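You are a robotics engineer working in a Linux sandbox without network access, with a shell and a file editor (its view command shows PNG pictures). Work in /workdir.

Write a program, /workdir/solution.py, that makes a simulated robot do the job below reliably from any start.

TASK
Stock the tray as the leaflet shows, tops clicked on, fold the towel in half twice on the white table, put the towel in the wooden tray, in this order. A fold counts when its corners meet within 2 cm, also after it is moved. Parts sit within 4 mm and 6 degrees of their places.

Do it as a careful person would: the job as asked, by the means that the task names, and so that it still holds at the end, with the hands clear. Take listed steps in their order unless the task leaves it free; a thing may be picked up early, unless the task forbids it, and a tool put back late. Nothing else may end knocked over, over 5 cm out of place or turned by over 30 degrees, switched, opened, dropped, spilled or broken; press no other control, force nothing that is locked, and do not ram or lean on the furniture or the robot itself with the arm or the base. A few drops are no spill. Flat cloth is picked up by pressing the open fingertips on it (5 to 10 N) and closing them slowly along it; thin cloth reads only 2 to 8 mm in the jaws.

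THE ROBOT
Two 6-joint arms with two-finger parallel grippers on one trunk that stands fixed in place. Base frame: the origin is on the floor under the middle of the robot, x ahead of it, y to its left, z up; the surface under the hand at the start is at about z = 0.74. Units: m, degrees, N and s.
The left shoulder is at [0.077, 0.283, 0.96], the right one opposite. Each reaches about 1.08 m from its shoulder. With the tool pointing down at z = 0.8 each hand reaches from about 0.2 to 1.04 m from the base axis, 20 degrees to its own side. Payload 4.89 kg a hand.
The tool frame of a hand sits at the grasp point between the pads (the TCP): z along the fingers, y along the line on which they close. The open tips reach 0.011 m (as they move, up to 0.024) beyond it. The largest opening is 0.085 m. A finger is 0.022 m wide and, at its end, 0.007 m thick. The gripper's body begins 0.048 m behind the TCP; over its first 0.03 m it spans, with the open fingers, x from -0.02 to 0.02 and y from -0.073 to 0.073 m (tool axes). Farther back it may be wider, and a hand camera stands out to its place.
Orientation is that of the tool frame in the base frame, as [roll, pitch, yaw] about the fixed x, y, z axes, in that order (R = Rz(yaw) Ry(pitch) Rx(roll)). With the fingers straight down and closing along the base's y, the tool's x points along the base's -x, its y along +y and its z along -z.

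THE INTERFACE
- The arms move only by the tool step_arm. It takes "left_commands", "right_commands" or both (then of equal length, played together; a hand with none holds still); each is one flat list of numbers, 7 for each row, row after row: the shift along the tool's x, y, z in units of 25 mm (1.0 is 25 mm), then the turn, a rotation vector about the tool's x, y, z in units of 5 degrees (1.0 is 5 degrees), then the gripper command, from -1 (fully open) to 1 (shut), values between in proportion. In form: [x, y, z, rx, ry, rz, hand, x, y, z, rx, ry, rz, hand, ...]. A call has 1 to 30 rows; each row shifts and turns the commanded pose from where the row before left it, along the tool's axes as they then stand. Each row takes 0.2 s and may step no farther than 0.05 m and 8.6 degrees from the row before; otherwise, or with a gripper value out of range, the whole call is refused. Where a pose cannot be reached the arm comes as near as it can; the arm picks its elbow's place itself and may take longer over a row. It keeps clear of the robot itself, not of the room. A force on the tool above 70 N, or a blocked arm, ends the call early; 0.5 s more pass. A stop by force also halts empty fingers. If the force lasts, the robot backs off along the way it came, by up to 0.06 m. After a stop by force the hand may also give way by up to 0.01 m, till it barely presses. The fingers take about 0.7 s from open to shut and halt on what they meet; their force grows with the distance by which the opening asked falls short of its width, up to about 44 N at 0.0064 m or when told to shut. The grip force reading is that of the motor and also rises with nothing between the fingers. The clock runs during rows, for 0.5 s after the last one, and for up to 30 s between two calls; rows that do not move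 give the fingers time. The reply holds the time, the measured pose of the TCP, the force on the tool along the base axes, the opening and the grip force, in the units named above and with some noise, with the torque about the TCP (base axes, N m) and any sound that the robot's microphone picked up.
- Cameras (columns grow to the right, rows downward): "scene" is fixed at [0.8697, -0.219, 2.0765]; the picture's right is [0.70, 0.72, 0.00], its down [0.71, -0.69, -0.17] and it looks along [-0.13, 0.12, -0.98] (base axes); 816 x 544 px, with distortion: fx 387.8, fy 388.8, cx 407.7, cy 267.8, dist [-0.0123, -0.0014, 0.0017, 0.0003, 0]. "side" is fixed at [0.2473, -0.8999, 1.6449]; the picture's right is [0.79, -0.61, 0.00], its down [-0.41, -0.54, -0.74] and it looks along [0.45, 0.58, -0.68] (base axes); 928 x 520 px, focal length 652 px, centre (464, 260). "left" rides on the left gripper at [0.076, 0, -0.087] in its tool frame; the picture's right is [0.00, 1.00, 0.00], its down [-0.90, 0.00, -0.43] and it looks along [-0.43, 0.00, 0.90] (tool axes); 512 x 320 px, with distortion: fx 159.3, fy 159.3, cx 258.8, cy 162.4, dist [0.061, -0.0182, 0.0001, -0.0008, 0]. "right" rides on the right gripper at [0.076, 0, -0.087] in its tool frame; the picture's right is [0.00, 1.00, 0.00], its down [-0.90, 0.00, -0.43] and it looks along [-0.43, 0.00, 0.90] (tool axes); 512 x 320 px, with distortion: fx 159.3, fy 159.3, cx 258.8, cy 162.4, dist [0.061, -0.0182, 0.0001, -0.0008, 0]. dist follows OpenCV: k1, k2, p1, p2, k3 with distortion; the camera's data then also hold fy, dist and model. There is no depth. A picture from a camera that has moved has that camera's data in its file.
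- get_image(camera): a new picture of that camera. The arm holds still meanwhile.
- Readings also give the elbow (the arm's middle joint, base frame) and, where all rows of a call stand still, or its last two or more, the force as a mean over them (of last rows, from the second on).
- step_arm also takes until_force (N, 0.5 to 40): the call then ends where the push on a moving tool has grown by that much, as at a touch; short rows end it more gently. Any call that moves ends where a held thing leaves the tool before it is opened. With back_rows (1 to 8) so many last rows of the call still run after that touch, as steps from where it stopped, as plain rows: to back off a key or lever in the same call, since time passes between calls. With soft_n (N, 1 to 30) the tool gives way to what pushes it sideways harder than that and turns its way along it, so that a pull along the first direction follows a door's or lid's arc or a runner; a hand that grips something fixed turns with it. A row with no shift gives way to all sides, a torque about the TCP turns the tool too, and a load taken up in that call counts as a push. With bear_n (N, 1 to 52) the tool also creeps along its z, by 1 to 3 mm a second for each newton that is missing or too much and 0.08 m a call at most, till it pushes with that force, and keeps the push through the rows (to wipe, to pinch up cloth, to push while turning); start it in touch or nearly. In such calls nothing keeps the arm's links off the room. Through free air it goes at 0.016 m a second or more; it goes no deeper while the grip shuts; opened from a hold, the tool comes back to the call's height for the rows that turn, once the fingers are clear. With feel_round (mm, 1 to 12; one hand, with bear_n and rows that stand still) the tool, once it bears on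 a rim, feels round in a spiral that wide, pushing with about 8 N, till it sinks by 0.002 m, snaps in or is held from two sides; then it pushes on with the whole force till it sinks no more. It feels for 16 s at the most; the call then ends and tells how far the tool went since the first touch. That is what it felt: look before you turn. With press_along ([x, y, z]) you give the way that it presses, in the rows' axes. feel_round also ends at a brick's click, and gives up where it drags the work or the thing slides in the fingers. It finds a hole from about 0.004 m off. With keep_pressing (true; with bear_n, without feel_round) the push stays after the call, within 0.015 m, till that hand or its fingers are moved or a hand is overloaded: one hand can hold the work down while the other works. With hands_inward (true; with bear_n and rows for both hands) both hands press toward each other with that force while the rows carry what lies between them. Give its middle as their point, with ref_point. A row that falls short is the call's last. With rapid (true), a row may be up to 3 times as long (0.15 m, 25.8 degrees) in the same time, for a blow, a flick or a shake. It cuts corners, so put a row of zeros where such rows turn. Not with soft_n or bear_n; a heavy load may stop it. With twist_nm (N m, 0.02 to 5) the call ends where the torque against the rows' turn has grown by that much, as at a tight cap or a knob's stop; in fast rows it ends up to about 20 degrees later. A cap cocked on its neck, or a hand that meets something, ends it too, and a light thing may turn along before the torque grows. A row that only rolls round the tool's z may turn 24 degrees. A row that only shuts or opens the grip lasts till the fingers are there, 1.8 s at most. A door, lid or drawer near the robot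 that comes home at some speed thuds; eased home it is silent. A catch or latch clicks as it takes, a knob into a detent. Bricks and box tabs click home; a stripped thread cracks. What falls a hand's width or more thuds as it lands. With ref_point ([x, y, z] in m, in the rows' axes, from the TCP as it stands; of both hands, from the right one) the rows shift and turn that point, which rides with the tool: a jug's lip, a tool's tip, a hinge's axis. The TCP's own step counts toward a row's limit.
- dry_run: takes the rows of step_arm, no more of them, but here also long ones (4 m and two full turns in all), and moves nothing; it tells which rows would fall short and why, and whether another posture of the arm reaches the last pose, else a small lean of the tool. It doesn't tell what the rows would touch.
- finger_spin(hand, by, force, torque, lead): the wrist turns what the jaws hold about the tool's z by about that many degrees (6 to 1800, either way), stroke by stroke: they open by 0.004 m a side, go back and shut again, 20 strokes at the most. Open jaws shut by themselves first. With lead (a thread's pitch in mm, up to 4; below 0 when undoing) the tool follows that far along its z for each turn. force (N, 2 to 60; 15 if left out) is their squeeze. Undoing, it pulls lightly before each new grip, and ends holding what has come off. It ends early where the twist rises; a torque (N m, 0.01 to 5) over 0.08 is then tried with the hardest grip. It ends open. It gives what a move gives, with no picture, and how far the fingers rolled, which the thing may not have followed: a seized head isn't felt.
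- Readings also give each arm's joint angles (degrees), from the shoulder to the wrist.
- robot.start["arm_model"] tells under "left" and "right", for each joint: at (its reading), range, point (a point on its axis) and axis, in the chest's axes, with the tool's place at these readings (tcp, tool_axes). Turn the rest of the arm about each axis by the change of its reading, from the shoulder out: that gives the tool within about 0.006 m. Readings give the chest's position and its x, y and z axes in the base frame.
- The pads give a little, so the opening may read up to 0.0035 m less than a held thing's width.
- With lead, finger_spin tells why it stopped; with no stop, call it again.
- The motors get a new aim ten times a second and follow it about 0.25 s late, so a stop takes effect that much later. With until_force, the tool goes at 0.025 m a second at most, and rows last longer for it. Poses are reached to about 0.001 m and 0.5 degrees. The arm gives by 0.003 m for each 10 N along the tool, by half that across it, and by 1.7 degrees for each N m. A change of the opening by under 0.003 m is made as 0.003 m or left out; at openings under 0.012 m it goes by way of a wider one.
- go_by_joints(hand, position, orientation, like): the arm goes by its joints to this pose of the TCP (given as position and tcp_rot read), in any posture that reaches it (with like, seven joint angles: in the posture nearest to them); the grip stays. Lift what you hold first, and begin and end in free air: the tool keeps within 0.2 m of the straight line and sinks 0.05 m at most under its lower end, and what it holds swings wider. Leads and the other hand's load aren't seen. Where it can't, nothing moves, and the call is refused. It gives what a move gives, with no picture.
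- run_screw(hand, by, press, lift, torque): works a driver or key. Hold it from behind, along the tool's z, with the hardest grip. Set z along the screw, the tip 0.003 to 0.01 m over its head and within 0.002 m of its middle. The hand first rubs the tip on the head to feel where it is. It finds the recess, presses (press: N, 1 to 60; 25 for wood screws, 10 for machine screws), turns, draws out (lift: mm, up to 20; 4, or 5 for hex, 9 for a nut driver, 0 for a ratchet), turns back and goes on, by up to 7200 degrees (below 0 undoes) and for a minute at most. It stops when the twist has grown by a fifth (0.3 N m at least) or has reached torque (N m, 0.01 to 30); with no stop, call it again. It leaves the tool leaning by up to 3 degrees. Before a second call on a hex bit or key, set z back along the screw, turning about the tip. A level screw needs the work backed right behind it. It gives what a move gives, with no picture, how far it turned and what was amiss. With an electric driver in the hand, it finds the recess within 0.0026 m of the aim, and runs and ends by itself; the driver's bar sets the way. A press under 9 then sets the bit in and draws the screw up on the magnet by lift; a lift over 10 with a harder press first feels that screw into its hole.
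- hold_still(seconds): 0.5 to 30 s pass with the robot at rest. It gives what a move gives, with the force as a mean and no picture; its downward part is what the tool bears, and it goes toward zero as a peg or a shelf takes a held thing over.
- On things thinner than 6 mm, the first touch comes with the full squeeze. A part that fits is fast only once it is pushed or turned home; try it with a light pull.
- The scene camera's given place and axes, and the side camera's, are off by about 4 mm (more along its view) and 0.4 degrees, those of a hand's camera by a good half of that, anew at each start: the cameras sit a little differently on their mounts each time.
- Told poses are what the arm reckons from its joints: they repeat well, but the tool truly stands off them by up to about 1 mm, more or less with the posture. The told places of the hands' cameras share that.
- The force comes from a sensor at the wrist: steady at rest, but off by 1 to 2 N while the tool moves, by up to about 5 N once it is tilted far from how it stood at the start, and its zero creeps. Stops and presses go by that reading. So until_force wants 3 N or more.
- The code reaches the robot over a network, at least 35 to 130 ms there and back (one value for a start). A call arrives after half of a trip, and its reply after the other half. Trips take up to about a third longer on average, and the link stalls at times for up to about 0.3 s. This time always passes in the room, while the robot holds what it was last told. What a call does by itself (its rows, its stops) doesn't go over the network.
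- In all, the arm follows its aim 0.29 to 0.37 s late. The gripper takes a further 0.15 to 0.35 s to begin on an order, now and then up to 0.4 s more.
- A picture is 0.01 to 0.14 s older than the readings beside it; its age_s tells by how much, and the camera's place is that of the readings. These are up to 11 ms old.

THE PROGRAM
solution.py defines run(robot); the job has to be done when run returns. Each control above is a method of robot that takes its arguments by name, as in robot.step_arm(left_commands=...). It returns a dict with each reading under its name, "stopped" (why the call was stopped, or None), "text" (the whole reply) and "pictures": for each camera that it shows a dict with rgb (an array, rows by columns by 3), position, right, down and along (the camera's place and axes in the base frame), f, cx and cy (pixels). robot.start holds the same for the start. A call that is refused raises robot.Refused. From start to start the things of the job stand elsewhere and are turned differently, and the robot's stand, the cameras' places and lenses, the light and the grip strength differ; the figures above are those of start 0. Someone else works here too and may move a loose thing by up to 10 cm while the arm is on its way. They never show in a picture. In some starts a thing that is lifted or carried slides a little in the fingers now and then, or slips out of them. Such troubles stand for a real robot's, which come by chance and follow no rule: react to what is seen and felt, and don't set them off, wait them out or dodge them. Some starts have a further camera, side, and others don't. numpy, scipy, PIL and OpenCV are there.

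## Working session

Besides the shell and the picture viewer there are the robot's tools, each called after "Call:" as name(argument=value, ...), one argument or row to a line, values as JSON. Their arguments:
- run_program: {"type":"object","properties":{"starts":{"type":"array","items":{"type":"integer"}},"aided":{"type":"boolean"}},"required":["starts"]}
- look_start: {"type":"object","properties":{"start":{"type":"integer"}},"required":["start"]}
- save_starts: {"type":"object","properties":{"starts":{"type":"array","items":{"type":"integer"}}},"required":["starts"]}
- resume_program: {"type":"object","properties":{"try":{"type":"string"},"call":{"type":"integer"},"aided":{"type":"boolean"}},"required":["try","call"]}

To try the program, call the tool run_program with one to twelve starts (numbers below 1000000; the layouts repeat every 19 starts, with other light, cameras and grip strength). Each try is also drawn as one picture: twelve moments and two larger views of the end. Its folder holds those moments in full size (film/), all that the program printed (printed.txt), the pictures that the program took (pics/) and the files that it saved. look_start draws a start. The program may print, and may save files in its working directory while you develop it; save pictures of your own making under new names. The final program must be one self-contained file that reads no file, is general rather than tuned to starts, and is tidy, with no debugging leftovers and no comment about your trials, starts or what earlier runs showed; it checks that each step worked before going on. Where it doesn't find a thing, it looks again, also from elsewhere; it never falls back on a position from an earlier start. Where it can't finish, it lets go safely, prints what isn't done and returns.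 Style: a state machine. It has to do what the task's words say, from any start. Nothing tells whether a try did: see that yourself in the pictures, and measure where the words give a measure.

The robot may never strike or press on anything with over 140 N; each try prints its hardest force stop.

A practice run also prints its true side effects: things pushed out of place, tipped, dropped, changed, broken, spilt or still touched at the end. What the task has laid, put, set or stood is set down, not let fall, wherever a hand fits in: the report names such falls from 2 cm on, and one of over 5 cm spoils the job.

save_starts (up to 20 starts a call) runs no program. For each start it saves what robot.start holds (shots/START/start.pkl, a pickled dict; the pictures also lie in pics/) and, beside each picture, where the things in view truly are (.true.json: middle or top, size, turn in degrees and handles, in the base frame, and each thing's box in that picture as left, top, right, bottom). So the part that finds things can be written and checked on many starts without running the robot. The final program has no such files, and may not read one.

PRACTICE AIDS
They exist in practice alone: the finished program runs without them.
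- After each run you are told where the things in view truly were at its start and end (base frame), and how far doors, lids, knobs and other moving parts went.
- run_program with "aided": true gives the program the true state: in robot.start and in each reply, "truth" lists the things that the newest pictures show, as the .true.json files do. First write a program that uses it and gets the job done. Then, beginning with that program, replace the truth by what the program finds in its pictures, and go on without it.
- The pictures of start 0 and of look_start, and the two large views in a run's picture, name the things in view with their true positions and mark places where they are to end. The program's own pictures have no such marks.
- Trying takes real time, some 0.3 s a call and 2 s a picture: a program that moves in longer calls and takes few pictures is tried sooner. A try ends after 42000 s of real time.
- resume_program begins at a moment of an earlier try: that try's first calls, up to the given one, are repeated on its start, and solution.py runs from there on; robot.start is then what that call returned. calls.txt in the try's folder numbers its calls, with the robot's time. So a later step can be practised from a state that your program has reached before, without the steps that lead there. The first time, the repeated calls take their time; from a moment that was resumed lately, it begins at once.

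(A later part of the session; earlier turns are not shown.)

```bash
cd /workdir && cat dev/src/a_geometry.py dev/src/b_vision.py
```

```text
import re
from collections import Counter
from dataclasses import dataclass

import cv2
import numpy as np
from scipy.optimize import least_squares
from scipy.spatial.transform import Rotation, Slerp

HANDS = ("left", "right")
SIDE = {"left": 1.0, "right": -1.0}
OTHER = {"left": "right", "right": "left"}
UP = np.array([0.0, 0.0, 1.0])
OPEN = 0.085
CAMERA = np.array([0.076, 0.0, -0.087])
CAMERA_AXES = np.array([[0.0, 1.0, 0.0], [-0.902, 0.0, -0.431], [-0.431, 0.0, 0.902]])
MOUNT_SPREAD = np.array([0.003, 0.003, 0.006, 0.005, 0.005, 0.005])

TABLE, TABLE_Z = np.array([0.70, 1.20]), 0.74
TRAY, TRAY_TOP, TRAY_FLOOR = np.array([0.28, 0.284]), 0.766, 0.746
WELLS = np.array([[0.102, 0.066 * k, 0.0] for k in (1.5, 0.5, -0.5, -1.5)])
HOLDER = np.array([0.10, 0.044])


class Trouble(Exception):
    """A step did not turn out as it should."""


# ---------------------------------------------------------------- geometry

def unit(v):
    v = np.asarray(v, float)
    return v / (np.linalg.norm(v, axis=-1, keepdims=True) + 1e-12)


def heading(deg):
    return np.array([np.cos(np.radians(deg)), np.sin(np.radians(deg)), 0.0])


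def bearing(v):
    return np.degrees(np.arctan2(v[1], v[0]))


def turn(axis, deg):
    return Rotation.from_rotvec(unit(axis) * np.radians(deg)).as_matrix()


def tool(yaw=0.0, pitch=0.0):
    """Fingers down and closing along y, swung forward by pitch, then turned by yaw."""
    return turn(UP, yaw) @ turn([0, 1, 0], -pitch) @ np.diag([-1.0, 1.0, -1.0])


def at(xy, z):
    return np.array([xy[0], xy[1], z], float)


def apart(a, b):
    """The level distance between two points."""
    return float(np.hypot(a[0] - b[0], a[1] - b[1]))


def raised(pose, by):
    return pose[0] + by * UP, pose[1]


def angle_between(a, b):
    return np.degrees(np.arccos(np.clip((np.sum(a * b) - 1) / 2, -1, 1)))


def frame(axis):
    """A rotation whose z is the given axis."""
    z = unit(axis)
    x = unit(np.cross([0, 1, 0] if abs(z[1]) < 0.9 else [1, 0, 0], z))
    return np.c_[x, np.cross(z, x), z]


def circle(count):
    a = np.linspace(0, 2 * np.pi, count, endpoint=False)
    return np.c_[np.cos(a), np.sin(a), 0 * a]


def square(reach, step):
    a = np.arange(-reach, reach + step / 2, step)
    return np.stack(np.meshgrid(a, a, [0.0]), -1).reshape(-1, 3)


def ramp(value, low, high):
    return np.clip((value - low) / (high - low), 0, 1)


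def effort(a, b):
    """The number of full-speed rows between two poses."""
    return max(np.linalg.norm(b[0] - a[0]) / 0.048, angle_between(a[1], b[1]) / 8.3)


def length(poses):
    return sum(effort(a, b) for a, b in zip(poses, poses[1:]))


def sweep(poses, count):
    """count poses, evenly spaced in effort, from just after the first pose to the last."""
    marks = np.cumsum([0.0] + [effort(a, b) + 1e-6 for a, b in zip(poses, poses[1:])])
    ts = np.minimum(np.linspace(0, marks[-1], count + 1)[1:], marks[-1])
    places = np.array([np.interp(ts, marks, column) for column in np.array([p for p, _ in poses]).T]).T
    return list(zip(places, Slerp(marks, Rotation.from_matrix([R for _, R in poses]))(ts).as_matrix()))


# ---------------------------------------------------------------- the arms

def azimuth(hand, p):
    """The direction in which the arm lies when its hand hangs over p."""
    d = np.array(p[:2]) - [0.06, 0.42 * SIDE[hand]]
    return bearing(d) + SIDE[hand] * np.degrees(np.arcsin(0.134 / max(np.linalg.norm(d), 0.2)))


def posture(hand, pose, bend=16):
    """The wrist's roll and the places of the elbow and the wrist joints; None if the pose is out of easy reach."""
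    (p, R), side = pose, SIDE[hand]
    base, flange = np.array([0.06, 0.42 * side, 0.96]), p - 0.242 * R[:, 2]
    out = heading(azimuth(hand, flange))
    across = np.array([-out[1], out[0], 0.0])
    if apart(flange, base) < 0.2 or abs(R[:, 2] @ across) > 0.95:
        return None
    link = unit(np.cross(R[:, 2], across))
    wrist = flange - 0.1 * link
    x, z = (wrist - base) @ out, wrist[2] - base[2]
    elbow = np.arccos(np.clip((x * x + z * z - 0.425 ** 2 - 0.392 ** 2) / (2 * 0.425 * 0.392), -1, 1))
    shoulder = np.arctan2(x, z) - np.arctan2(0.392 * np.sin(elbow), 0.425 + 0.392 * np.cos(elbow))
    nod = np.degrees(shoulder + elbow + np.arctan2(link[2], link @ out))
    roll = np.degrees(np.arctan2(R[:, 1] @ link, -R[:, 0] @ link))
    if not (bend < np.degrees(elbow) < 148 and shoulder > -0.6 and -50 < nod < 255 and abs(roll) < 173 - bend / 2):
        return None
    return roll, np.array([base + 0.425 * (np.sin(shoulder) * out + np.cos(shoulder) * UP),
                           wrist + 0.127 * side * across, wrist, flange])


def leaning(hand, p, yaw=None):
    """The pose at p with the fingers down, or leaning outward just enough to be reached."""
    out = azimuth(hand, p)
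    for lean in range(0, 91, 3):
        pose = np.array(p, float), turn(heading(out - 90), lean) @ tool(out if yaw is None else yaw)
        if posture(hand, pose, 26):
            break
    return pose


def within(hand, pose):
    """The pose, drawn in or pushed out just enough to be reached."""
    out = heading(azimuth(hand, pose[0]))
    shifted = [(pose[0] + d * out, pose[1]) for d in sorted(np.arange(-20, 11) / 100, key=abs)]
    return next((pose for pose in shifted if posture(hand, pose, 14)), pose)


def tip_reach(opening):
    """How far the fingertips stand beyond the tool's origin."""
    return 0.025 - 0.014 * (opening / OPEN) ** 2.4


def hand_spheres(opening):
    """The fingers (first 18), the gripper's body, its camera and the wrist, as x, y, z, radius in tool axes."""
    tip, half = tip_reach(opening), opening / 2
    finger = [(x, half + 0.004, tip - d, 0.0045) for x in (-0.0075, 0, 0.0075) for d in (0.0045, 0.012)]
    finger += [(x, half + 0.006, tip - 0.022, 0.007) for x in (-0.005, 0.005)] + [(0, half + 0.009, tip - 0.035, 0.011)]
    knuckle = [(0, half + 0.014, tip - 0.049, 0.014), (0, 0.032 + 0.5 * half, -0.052, 0.02), (0, 0.045, -0.075, 0.022)]
    body = [(0, 0, -0.068, 0.021), (0, 0, -0.105, 0.042), (0, 0, -0.15, 0.045), (0, 0, -0.2, 0.05),
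            (0.082, 0, -0.098, 0.028), (0.05, 0, -0.12, 0.015), (-0.048, 0, -0.13, 0.022)]
    return np.array([(x, s * y, z, r) for x, y, z, r in finger + knuckle for s in (-1, 1)] + body)


def carried(spheres, pose):
    return np.c_[spheres[:, :3] @ pose[1].T + pose[0], spheres[:, 3]]


def arm_spheres(hand, pose):
    """The forearm and the wrist; none if the pose is out of reach."""
    arm = posture(hand, pose, 0)
    joints = np.vstack([np.linspace(*arm[1][:2], 6), arm[1][2:]]) if arm else np.zeros((0, 3))
    return np.c_[joints, np.full(len(joints), 0.062)]


def whole_arm(hand, pose):
    return np.vstack([arm_spheres(hand, pose), carried(hand_spheres(OPEN)[18:], pose)])


def between(a, b):
    """The least gap between two sets of spheres."""
    return (np.linalg.norm(a[:, None, :3] - b[:, :3], axis=-1) - a[:, 3:] - b[:, 3]).min(initial=1.0)


class Rig:
    """Moves the hands through poses given in the base frame."""

    def __init__(self, robot):
        self.robot, self.reply = robot, robot.start
        self.opening = {hand: OPEN if self.width(hand) > 0.08 else 0.0 for hand in HANDS}
        self.clicks = 0

    def pose(self, hand):
        R = Rotation.from_euler("xyz", self.reply[hand + "_tcp_rot"], degrees=True).as_matrix()
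        return np.array(self.reply[hand + "_position"], float), R

    def width(self, hand):
        return self.reply[hand + "_width"]

    def force(self, hand):
        return np.array(self.reply.get(hand + "_mean force", self.reply[hand + "_contact_force"]))

    def play(self, paths, openings=None, **options):
        """Runs one pose a row for each hand in paths. Returns why it was stopped, or None."""
        rows, widths = {}, {}
        for hand, path in paths.items():
            widths[hand] = np.broadcast_to((openings or {}).get(hand, self.opening[hand]), len(path))
            rows[hand] = [[*R0.T @ (p - p0) / 0.025, *Rotation.from_matrix(R0.T @ R).as_rotvec(degrees=True) / 5,
                           np.clip(1 - 2 * w / OPEN, -1, 1)]
                          for (p0, R0), (p, R), w in zip([self.pose(hand)] + path, path, widths[hand])]
            self.opening[hand] = float(widths[hand][-1])
        for k in range(0, max(map(len, rows.values())), 30):
            commands = {hand + "_commands": np.ravel(r[k:k + 30]).tolist() for hand, r in rows.items()}
            self.reply = self.robot.step_arm(**commands, **options)
            self.clicks += bool(re.search("heard.*(click|snap)", self.reply["text"]))
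            if self.reply["stopped"]:
                break
        return self.reply["stopped"]

    def move(self, goals, pace=1.0, openings=None, rest=0, **options):
        """goals: for each hand the poses to pass through. pace: the share of the top speed."""
        ways = {hand: [self.pose(hand)] + list(poses) for hand, poses in goals.items()}
        count = int(max(map(length, ways.values())) / pace) + 1
        return self.play({hand: sweep(way, count) + way[-1:] * rest for hand, way in ways.items()}, openings, **options)

    def go(self, hand, *poses, opening=None, **options):
        return self.move({hand: poses}, openings=None if opening is None else {hand: opening}, **options)

    def shift(self, hand, by, **options):
        p, R = self.pose(hand)
        return self.go(hand, (p + by, R), **options)

    def grip(self, hand, opening, rows=1, **options):
        widths = np.linspace(min(self.width(hand), OPEN), opening, rows + 1)[1:]
        return self.play({hand: [self.pose(hand)] * rows}, {hand: widths}, **options)

    def press(self, hand, force, seconds, **options):
        """Bears straight down with this force."""
        pose = self.pose(hand)
        return self.play({hand: [pose] * round(seconds / 0.2)}, bear_n=force, press_along=(-pose[1][2]).tolist(), **options)

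    def picture(self, camera):
        return self.robot.get_image(camera=camera)["pictures"][camera]


# ---------------------------------------------------------------- pictures

def sample(image, pixels):
    """Bilinear samples of an image at pixels (..., 2); zero outside."""
    flat = np.reshape(pixels, (-1, 2)).astype(np.float32)
    values = cv2.remap(image, np.resize(flat, (len(flat) // 512 + 1, 512, 2)), None, cv2.INTER_LINEAR)
    return values.reshape(-1, *image.shape[2:])[:len(flat)].reshape(np.shape(pixels)[:-1] + image.shape[2:])


def slopes(rgb):
    smooth = cv2.GaussianBlur(np.float32(rgb @ [0.3, 0.4, 0.3]), (0, 0), 0.6)
    return np.dstack([cv2.Sobel(smooth, cv2.CV_32F, *d, scale=1 / 8) for d in ((1, 0), (0, 1))])


def table_white(rgb):
    """The colour of the lit table: that of the picture's bright, nearly grey pixels."""
    pixels = rgb[::3, ::3].reshape(-1, 3)
    grey = pixels[np.ptp(pixels, axis=1) <= 0.22 * pixels.max(axis=1)]
    level = grey.min(axis=1)
    return np.median(grey[level >= np.percentile(level, 75)], axis=0) + 1 if len(grey) else np.full(3, 200.0)


def tints(colours):
    """How much each colour, given as a share of the table's white, looks like each material."""
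    r, g, b = np.moveaxis(colours, -1, 0)
    top = colours.max(axis=-1) + 0.03
    hue = (g - b) / (np.maximum(r - b, 0) + 0.02)
    return {"wood": ramp((r - b) / top, 0.2, 0.35) * ramp(hue, 0.2, 0.33) * ramp(hue, 0.95, 0.8),
            "towel": ramp((r - g) / top, 0.08, 0.18) * ramp(hue, 0.36, 0.24),
            "oil": ramp((g - b) / top, 0.15, 0.35) * ramp(hue, 0.8, 1.0),
            "vinegar": ramp((r - g) / top, 0.2, 0.35) * ramp(hue, 0.25, 0.1),
            "black": ramp(top, 0.5, 0.3) * ramp(np.ptp(colours, axis=-1), 0.17, 0.09)}


class View:
    """A picture with its camera. mount: the camera's shift (m) and turn (rad) from where it is told to be."""

    def __init__(self, picture, mount):
        self.rgb = picture["rgb"].astype(np.float32)
        self.told = np.array(picture["position"]), np.array([picture[k] for k in ("right", "down", "along")])
        self.focal = np.array([picture["f"], picture.get("fy", picture["f"])])
        self.middle = np.array([picture["cx"], picture["cy"]])
        self.dist = np.zeros(5) if picture.get("dist") is None else np.array(picture["dist"], float)
        self.free = np.ones(self.rgb.shape[:2], np.float32)
        self.slopes, self.white = slopes(self.rgb), table_white(self.rgb)
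        self.remount(mount)

    def remount(self, mount):
        position, axes = self.told
        self.position = position + mount[:3] @ axes
        self.axes = Rotation.from_rotvec(mount[3:]).as_matrix() @ axes

    def project(self, points):
        c = (points - self.position) @ self.axes.T
        x, y = (np.clip(c[..., k] / np.maximum(c[..., 2], 1e-3), -2, 2) for k in (0, 1))
        k1, k2, p1, p2, k3 = self.dist
        r2 = np.minimum(x * x + y * y, 4.0)
        bulge = 1 + r2 * (k1 + r2 * (k2 + r2 * k3))
        bent = x * bulge + 2 * p1 * x * y + p2 * (r2 + 2 * x * x), y * bulge + 2 * p2 * x * y + p1 * (r2 + 2 * y * y)
        return np.stack(bent, -1) * self.focal + self.middle

    def rays(self, pixels):
        flat = (np.reshape(pixels, (-1, 1, 2)) - self.middle) / self.focal
        xy = cv2.undistortPoints(flat, np.eye(3), self.dist)[:, 0]
        return unit(np.c_[xy, np.ones(len(xy))] @ self.axes).reshape(*np.shape(pixels)[:-1], 3)

    def sees(self, points):
        return sample(self.free, self.project(points)) > 0.9

    def hide(self, spheres):
        """Marks what these spheres cover as unseen."""
        for *centre, radius in spheres:
            sight = centre - self.position
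            if sight @ self.axes[2] > radius:
                rim = centre + radius * circle(14) @ frame(sight).T
                cv2.fillConvexPoly(self.free, np.round(self.project(rim)).astype(np.int32), 0.0)

    def normals(self, points, tangents):
        pixels = self.project(points)
        return pixels, unit(self.project(points + 1e-4 * tangents) - pixels)[..., ::-1] * [1, -1]

    def agreement(self, outline, shifts):
        """How well an outline, moved by each shift, runs along the picture's edges (up to 1).

        An outline is its points, its tangents and the side on which it is lighter (zeros if that is not known)."""
        points, tangents, lighter = outline
        pixels, n = self.normals(points, tangents)
        sign = np.sign(((self.project(points + 1e-4 * lighter) - pixels) * n).sum(1)) * lighter.any(axis=1)
        pixels = self.project(points + shifts[:, None])
        free, g = sample(self.free, pixels), sample(self.slopes, pixels)
        across, along = g[..., 0] * n[:, 0] + g[..., 1] * n[:, 1], g[..., 0] * n[:, 1] - g[..., 1] * n[:, 0]
        power = across ** 2 + along ** 2
        score = np.where(sign, sign * across / (np.sqrt(power) + 6), 0.6 * (across ** 2 - along ** 2) / (power + 6))
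        weight = np.where(sign, 2 / max(np.count_nonzero(sign), 12), 1 / max(np.sum(sign == 0), 30))
        return (score * free) @ weight / np.maximum(free @ weight, 0.7 * weight.sum() + 1e-9)

    def nearest_edges(self, pixels, normals, reach):
        """Where, along each normal, the clearest edge lies, and how far it is to be trusted."""
        steps = np.arange(-reach - 1, reach + 1.01, 0.5)
        line = pixels[:, None] + normals[:, None] * steps[:, None]
        values = sample(self.rgb, line)
        values = (values[:, :-2] + 2 * values[:, 1:-1] + values[:, 2:]) / 4
        slope, offsets = np.linalg.norm(values[:, 2:] - values[:, :-2], axis=-1), steps[2:-2]
        k = np.clip(np.argmax(slope * np.exp(-0.5 * (offsets / reach) ** 2), axis=1), 1, len(offsets) - 2)
        a, b, c = (slope[np.arange(len(k)), k + j] for j in (-1, 0, 1))
        peak = offsets[k] + 0.5 * np.clip(0.5 * (c - a) / np.maximum(2 * b - a - c, 1e-3), -1, 1)
        return pixels + normals * peak[:, None], b / (b + 15) * (sample(self.free, line).min(axis=1) > 0.99)


def fit_outline(views, outline, start, spread, reaches=(4, 2.5, 2), mounted=False):
    """Fits parameters so that outline(parameters, view) lies on edges; returns them and the share that does.

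    With mounted, the last six parameters are the mount of the views' camera."""
    def placed(x, view):
        if mounted:
            view.remount(x[-6:])
        return outline(x, view)

    def misses(u):
        return np.concatenate([t * ((v.project(placed(start + u * spread, v)[0]) - q) * n).sum(1) for v, n, q, t in marks] + [0.3 * u])

    u = np.zeros(len(start))
    for reach in reaches:
        marks = []
        for view in views:
            pixels, normals = view.normals(*placed(start + u * spread, view)[:2])
            marks.append((view, normals, *view.nearest_edges(pixels, normals, reach)))
        u = least_squares(misses, u, loss="cauchy", f_scale=0.15 * reach, max_nfev=8).x
    trust = np.concatenate([mark[3] for mark in marks])
    return start + u * spread, trust[np.abs(misses(u)[:len(trust)]) < 0.6 * trust].sum() / (trust.sum() + 1)


def mean_under(image, mask):
    return cv2.filter2D(np.float32(image), -1, np.float32(mask / mask.sum()))


class Chart:
    """A level grid over a part of the room; rows run along x, columns along y."""

    def __init__(self, low, high, step):
        self.low, self.step = np.array(low[:2], float), step
        self.xy = np.stack(np.meshgrid(*[np.arange(a, b, step) for a, b in zip(self.low, high)], indexing="ij"), -1)

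    def points(self, z):
        return np.dstack([self.xy, np.full(self.xy.shape[:2], z)])

    def draw(self, view, z):
        """The view's colours, as shares of white, as they would lie at height z, and where it sees them."""
        pixels = view.project(self.points(z))
        return sample(view.rgb, pixels) / view.white, sample(view.free, pixels)

    def read(self, image, points):
        return sample(np.float32(image), (np.asarray(points)[..., 1::-1] - self.low[::-1]) / self.step)

    def kernel(self, reach):
        a = np.arange(-round(reach / self.step), round(reach / self.step) + 1) * self.step
        return np.stack(np.meshgrid(a, a, indexing="ij"), -1)

    def disc(self, radius):
        return np.uint8(np.linalg.norm(self.kernel(radius), axis=-1) <= radius)

    def around(self, image, outer, inner=-1.0):
        """The mean of the image over a disc or ring about each cell."""
        r = np.linalg.norm(self.kernel(outer), axis=-1)
        return mean_under(image, (r <= outer) & (r > inner))

    def near(self, point, radius):
        return np.linalg.norm(self.xy - point[:2], axis=-1) < radius

    def peaks(self, score, count=1, gap=0.0):
        score, found = score.copy(), []
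        for _ in range(count):
            k = np.unravel_index(score.argmax(), score.shape)
            found.append((score[k], self.xy[k]))
            score[self.near(self.xy[k], gap)] = -np.inf
        return found


# ---------------------------------------------------------------- the table and what stands fast on it

def rectangle(size, count):
    """Points along a rectangle about the origin, their tangents and the outward normals."""
    normals = np.repeat([heading(a) for a in (0, 90, 180, 270)], count, axis=0)
    tangents = np.cross(UP, normals)
    return (normals + tangents * np.tile(np.linspace(-0.92, 0.92, count), 4)[:, None]) * np.r_[size / 2, 0], tangents, normals


def joined(*outlines):
    return tuple(np.vstack(column) for column in zip(*outlines))


def table_outline(centre):
    """The table's edges, but for the one at the wall."""
    points, tangents, normals = rectangle(TABLE, 50)
    return points[50:] + at(centre, TABLE_Z), tangents[50:], -normals[50:]


def tray_outline(tray, view, wells=range(4)):
    """The silhouette of a tray at x, y, yaw and the rims of these wells."""
    R, out = turn(UP, tray[2]), circle(24)
    points, tangents, normals = rectangle(TRAY, 20)
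    points[:, 2] = np.where((((view.told[0] - at(tray, 0)) @ R - points) * normals).sum(1) > 0, TABLE_Z, TRAY_TOP)
    rims = [(WELLS[k] + 0.0217 * out + TRAY_TOP * UP, np.cross(UP, out), out) for k in wells]
    points, tangents, normals = (column @ R.T for column in joined((points, tangents, normals), *rims))
    return points + at(tray, 0), tangents, normals


def find_table(view):
    shifts = Chart((0.45, -0.4), (1.2, 0.3), 0.005).points(0).reshape(-1, 3)
    scores = np.concatenate([view.agreement(table_outline((0, 0)), part) for part in np.array_split(shifts, 10)])
    return scores.max(), shifts[scores.argmax(), :2]


def find_block(view, table, size, yaws):
    """How clearly a wooden block of this size is seen on the table, and its x, y and yaw."""
    chart = Chart(table - TABLE / 2, table + TABLE / 2, 0.004)
    colours, seen = chart.draw(view, 0.758)
    wood, found = tints(colours)["wood"] * seen, []
    for yaw in yaws:
        edge = (np.abs(chart.kernel(0.75 * max(size) + 0.02) @ turn(UP, yaw)[:2, :2]) - size / 2).max(axis=-1)
        score, xy = chart.peaks(mean_under(wood, (edge < 0) & (edge > -0.02)) - mean_under(wood, (edge > 0.004) & (edge < 0.02)))[0]
        found.append((score, np.r_[xy, yaw]))
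    return max(found, key=lambda f: f[0])


def find_leaflet(view, table):
    """How clearly the leaflet is seen, and its x, y and yaw, from the three brown trays drawn on it."""
    colours = view.rgb / view.white
    brown = np.float32(tints(colours)["wood"] * ramp(colours.mean(2), 0.6, 0.45))
    shifts = Chart(table + [-0.05, -0.5], table + [0.3, 0.35], 0.006).points(0).reshape(-1, 1, 3)
    drawings = np.array([[0.72, 0.29, 0.2, 0.15], [0.13, -0.64, 0.28, 0.17], [-0.6, -0.57, 0.25, 0.34]])

    def level(yaw, size):
        u, v = (drawings[:, :2] + size * circle(10)[:, None, :2] * drawings[:, 2:]).reshape(-1, 2).T
        face = np.c_[-0.0215 + 0.0735 * v, 0.21 * u, 0.8725 + 0.1325 * v]
        return sample(brown, view.project(face @ turn(UP, yaw).T + shifts)).mean(1)

    scores = {yaw: level(yaw, 0.75) - level(yaw, 1.4) for yaw in range(-30, 31, 3)}
    yaw = max(scores, key=lambda a: scores[a].max())
    return scores[yaw].max(), np.r_[shifts[scores[yaw].argmax(), 0, :2], yaw]
```

```bash
cd /workdir && cat dev/src/d_room.py dev/src/e_worker.py
```

```text
# ---------------------------------------------------------------- keeping clear of things

PARKED = {"left": (np.array([0.36, 0.44, 1.15]), tool(10)), "right": (np.array([0.36, -0.5, 1.15]), tool(-20))}
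STRAY = 0.1


def box_gap(points, place, size, top):
    d = np.abs((points - at(place, TABLE_Z)) @ turn(UP, place[2])) - [*size / 2, top - TABLE_Z]
    return np.linalg.norm(np.maximum(d, 0), axis=-1) + np.minimum(d.max(axis=-1), 0)


def post_gap(points, posts):
    """The distance of each point to the nearest upright cylinder (rows of x, y, radius, top)."""
    side = np.hypot(points[:, :1] - posts[:, 0], points[:, 1:2] - posts[:, 1]) - posts[:, 2]
    over = points[:, 2:3] - posts[:, 3]
    gap = np.hypot(np.maximum(side, 0), np.maximum(over, 0)) + np.minimum(np.maximum(side, over), 0)
    return gap.min(axis=1, initial=1.0)


class Room:
    """What is known to stand where, and the poses and ways that keep clear of it."""

    def __init__(self, table, tray, holder, leaflet):
        self.table, self.tray, self.holder, self.leaflet = table, tray, holder, leaflet
        self.loose, self.placed, self.towel = [], {}, np.zeros((0, 4))

    def well(self, k, z=TRAY_FLOOR):
        return at(self.tray, z) + turn(UP, self.tray[2]) @ WELLS[k]

    def fixed_gap(self, points):
        """The distance of each point to the tray, the holder, the leaflet and the walls."""
        back, across, up = ((points - at(self.leaflet, TABLE_Z)) @ turn(UP, self.leaflet[2])).T
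        sides = np.c_[0.485 * up - 0.875 * (back + 0.1), np.abs(across) - 0.215, up - 0.27]
        return np.min([box_gap(points, self.tray, TRAY, TRAY_TOP), box_gap(points, self.holder, HOLDER, TABLE_Z + 0.02),
                       np.linalg.norm(np.maximum(sides, 0), axis=1) + np.minimum(sides.max(axis=1), 0),
                       self.table[0] + 0.35 - points[:, 0], self.table[1] + 0.68 - points[:, 1]], axis=0)

    def gap(self, spheres, target=None, towel=True, wary=0.0):
        """The least distance of these spheres to anything but the target. wary: how far loose parts may have strayed."""
        posts = [part.posts() + [0, 0, wary * (part in self.loose), 0] for part in self.loose + list(self.placed.values()) if part is not target]
        posts = np.vstack(posts + [self.towel[:len(self.towel) * towel]])
        gaps = np.minimum(self.fixed_gap(spheres[:, :3]), post_gap(spheres[:, :3], posts)) - spheres[:, 3]
        return min(gaps.min(), 10 * (spheres[:, 2] - spheres[:, 3] - TABLE_Z).min())

    def clearance(self, hand, poses, spheres, bend=16, **options):
        """The least gap of the arm and these spheres of its hand over the poses; below 0 if one is out of reach."""
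        postures = [posture(hand, pose, bend) for pose in poses]
        if None in postures or np.abs(np.diff([roll for roll, _ in postures])).max(initial=0) > 90:
            return -1.0
        swept = np.vstack([np.vstack([arm_spheres(hand, pose), carried(spheres, pose)]) for pose in poses])
        return min(self.gap(swept, **options), between(swept, whole_arm(OTHER[hand], PARKED[OTHER[hand]])) - 0.05)

    def way(self, hand, start, goal, spheres):
        """Poses that lead from start to goal as low as is safe."""
        half, tried = sweep([start, goal], 2)[0], []
        for z in min(start[0][2], goal[0][2]) + np.arange(0, 0.36, 0.02):
            a, b = (within(hand, (at(p, max(p[2], z)), R)) for p, R in (start, goal))
            for R in (half[1], turn(UP, 180) @ half[1]):
                way = [a, within(hand, ((a[0] + b[0]) / 2, R)), b]
                gap = self.clearance(hand, sweep(way, int(2 * length(way)) + 2), spheres, 6, wary=STRAY)
                if gap > 0.012:
                    return way + [goal]
                tried.append((gap, way + [goal]))
                if gap > -1:
                    break
        gap, way = max(tried, key=lambda t: t[0])
        if gap < -0.02:
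            raise Trouble(f"no clear way for the {hand} hand")
        return way

    def lookout(self, hand, point, like, opening, distance=0.125):
        """A pose near the orientation like whose camera sees the point from as straight above as may be."""
        out, spheres, options = azimuth(hand, point), hand_spheres(opening), []
        for R in [like] + [turn(heading(out - 90), lean) @ tool(out + yaw) for lean in (0, 15, 30, 45) for yaw in range(-150, 151, 30)]:
            for slant in (0, 12, 24, 36, 48):
                sight = turn(heading(out - 90), slant) @ -UP
                across, down, along = CAMERA_AXES @ R.T @ sight
                if abs(across) < 0.7 * along and -0.65 * along < down < -0.1 * along:
                    options += [(2 * slant + 0.2 * angle_between(R, like) + 400 * more, (point - (distance + more) * sight - R @ CAMERA, R))
                                for more in (0, 0.02, 0.04, 0.06, 0.08, 0.1, 0.14)]
        for _, pose in sorted(options, key=lambda o: o[0]):
            if self.clearance(hand, [pose], spheres, 22, wary=STRAY) > 0.014:
                return pose
        raise Trouble(f"no place for the {hand} hand to look from")

    def grasp(self, hand, part, options, opening):
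        """Of the options (cost, pose), the one with the best mix of cost and room; None if none is safe."""
        spheres, scored = hand_spheres(opening), []
        for cost, pose in options:
            gap = self.clearance(hand, [pose, raised(pose, 0.1)], spheres, target=part, towel=False)
            body = carried(spheres[18:], pose)
            if gap > 0.002 and (post_gap(body[:, :3], part.posts()) - body[:, 3]).min() > 0.003:
                cloth = (post_gap(carried(spheres, pose)[:, :3], self.towel) - spheres[:, 3]).min()
                scored.append((cost + 4000 * max(0.015 - gap, 0) + 1500 * max(0.01 - cloth, 0), pose))
        return min(scored, key=lambda s: s[0], default=(0, None))[1]


def pinching(point, tips, yaw, pitch, width):
    """The pose whose fingertips end at height tips, their lower corner at the point if they lean."""
    R = tool(yaw, pitch)
    corner = 0.008 * np.clip(pitch / 30, -1, 1)
    drop = abs((0.011 * np.sign(pitch) - corner) * np.sin(np.radians(pitch)))
    return at(point, tips + drop) - R @ [corner, 0, tip_reach(width)], R


# ---------------------------------------------------------------- looking, going, taking and setting down

ORIGIN = np.zeros(3), np.eye(3)


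class Worker:
    def __init__(self, robot):
        self.rig, self.room = Rig(robot), None
        self.mount = {camera: np.zeros(6) for camera in ("left", "right", "scene", "side")}
        self.held, self.taken = dict.fromkeys(HANDS), {}

    def view(self, camera):
        view = View(self.rig.picture(camera), self.mount[camera])
        for hand in HANDS:
            pose, spheres = self.rig.pose(hand), hand_spheres(min(self.rig.width(hand), OPEN))
            view.hide(carried(spheres[:-5] if hand == camera else spheres, pose) + [0, 0, 0, 0.002])
            if hand != camera:
                view.hide(arm_spheres(hand, pose) + [0, 0, 0, 0.008])
        return view

    def bulk(self, hand, opening=0.0):
        """The spheres of a hand and of what it holds, in tool axes."""
        spheres = hand_spheres(min(max(self.rig.width(hand), opening), OPEN))
        return spheres if self.held[hand] is None else np.vstack([spheres, self.held[hand].spheres()])

    def travel(self, opening=None, **goals):
        """Takes the named hands to their poses over whatever is in the way; an idle hand makes room first."""
        ways = {hand: self.room.way(hand, self.rig.pose(hand), goal, self.bulk(hand, opening or 0.0)) for hand, goal in goals.items()}
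        for hand, way in ways.items():
            idle, there = OTHER[hand], whole_arm(OTHER[hand], self.rig.pose(OTHER[hand]))
            if idle not in goals and goals[hand] is not PARKED[hand] and effort(self.rig.pose(idle), PARKED[idle]) > 0.5 \
                    and min(between(whole_arm(hand, pose), there) for pose in sweep(way, 12)) < 0.1:
                self.travel(**{idle: PARKED[idle]})
        openings = {}
        for hand in ways if opening else ():
            if opening > self.rig.opening[hand] and ways[hand][0][0][2] > self.rig.pose(hand)[0][2] + 0.01:
                self.rig.go(hand, ways[hand].pop(0))
            openings[hand] = opening
        stopped = self.rig.move(ways, 0.7 if any(self.held[hand] for hand in goals) else 1.0, openings, rest=1)
        if stopped or any(np.linalg.norm(self.rig.pose(hand)[0] - goal[0]) > 0.012 for hand, goal in goals.items()):
            raise Trouble(f"a hand did not get where it should ({stopped})")

    def safe(self, hand, p, R=None):
        """The pose at p, raised till it is well clear of everything."""
        for rise in np.arange(0, 0.2, 0.02):
            pose = leaning(hand, p + rise * UP, 0) if R is None else (p + rise * UP, R)
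            if self.room.clearance(hand, [pose], hand_spheres(OPEN)) > 0.025:
                return pose
        return PARKED[hand]

    def examine(self, hand, part, like, opening=OPEN):
        """Looks at a part from close above and corrects its pose. Returns whether it is there."""
        for _ in range(3):
            self.travel(opening, **{hand: self.room.lookout(hand, part.point(0.012 if part.name == "pourer" else part.kind.widest), like, opening)})
            view = self.view(hand)
            if part.name == "pourer":
                chart = Chart(part.point(0.006) - 0.045, part.point(0.006) + 0.045, 0.001)
                plug = chart.peaks(likeness("pourer", chart, view)[0] * chart.near(part.point(0.006), 0.025))[0][1]
                seen = fit_part([view], "pourer", resting("pourer", plug), 0.0024)
            else:
                seen = fit_part([view], part.name, [(at(foot, part.foot[2]), axes) for foot, axes in resting(part.name, part.foot)], 0.02)
            if seen.score < part.kind.sure:
                return False
            off = apart(seen.foot, part.foot)
            part.foot, part.axes, part.score = seen.foot, seen.axes, seen.score
            if off < 0.015:
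                break
        return True

    def lower(self, hand, pose, beyond=0.004):
        """Goes down to a pose, slowly at the end, till something bears. Returns how far above the pose that was."""
        if not self.rig.go(hand, raised(pose, 0.004), pace=0.1, until_force=5):
            self.rig.go(hand, raised(pose, -beyond), pace=0.03, until_force=4)
        return self.rig.pose(hand)[0][2] - pose[0][2]

    def take(self, hand, part, pose, opening, width):
        """Takes the part with the hand at this pose."""
        self.travel(opening, **{hand: raised(pose, part.posts()[:, 3].max() + 0.04 - pose[0][2])})
        if self.rig.go(hand, pose, pace=0.1, until_force=6, rest=1):
            self.rig.shift(hand, 0.05 * UP)
            raise Trouble(f"the fingers met something on the way to the {part.name}")
        self.rig.grip(hand, 0.0)
        if not width - 0.0055 < self.rig.width(hand) < width + 0.003:
            self.rig.grip(hand, opening)
            raise Trouble(f"the {part.name} is not in the jaws")
        held = part.moved(self.rig.pose(hand), self.rig.pose(hand)).moved(self.rig.pose(hand), ORIGIN)
        axis = held.axes[:, 2] * [1, 0, 1]
        self.held[hand] = Part(part.name, held.foot * [1, 0, 1], frame(axis) @ turn(UP, bearing(frame(axis).T @ held.axes[:, 0])))
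        self.taken[hand] = self.rig.pose(hand)
        self.room.loose.remove(part)
        self.in_hand(hand)

    def let_go(self, hand, by=0.016):
        """Opens the hand a little and returns the part as it then stands."""
        part = self.held[hand].moved(ORIGIN, self.rig.pose(hand))
        self.rig.grip(hand, self.rig.width(hand) + by, rows=2)
        self.held[hand] = None
        return part

    def in_hand(self, hand):
        """The held part, in tool axes, as the hand's camera sees it."""
        pose, view = self.rig.pose(hand), self.view(hand)
        part, across = self.held[hand].moved(ORIGIN, pose), pose[1][:, 1]
        for reach, spread in ((0.012, 12), (0.002, 3), (0.0007, 1)):
            turns = [turn(across, a) for a in np.linspace(-spread, spread, 7)]
            shifts = square(reach, reach / (10 if reach > 0.01 else 4)) @ pose[1][:, [0, 2, 1]].T
            part = best_pose([view], part.name, [(pose[0] + T @ (part.foot - pose[0]), T @ part.axes) for T in turns], shifts)
        seen = part.moved(pose, ORIGIN)
        seen.score = part.score
        return seen
```

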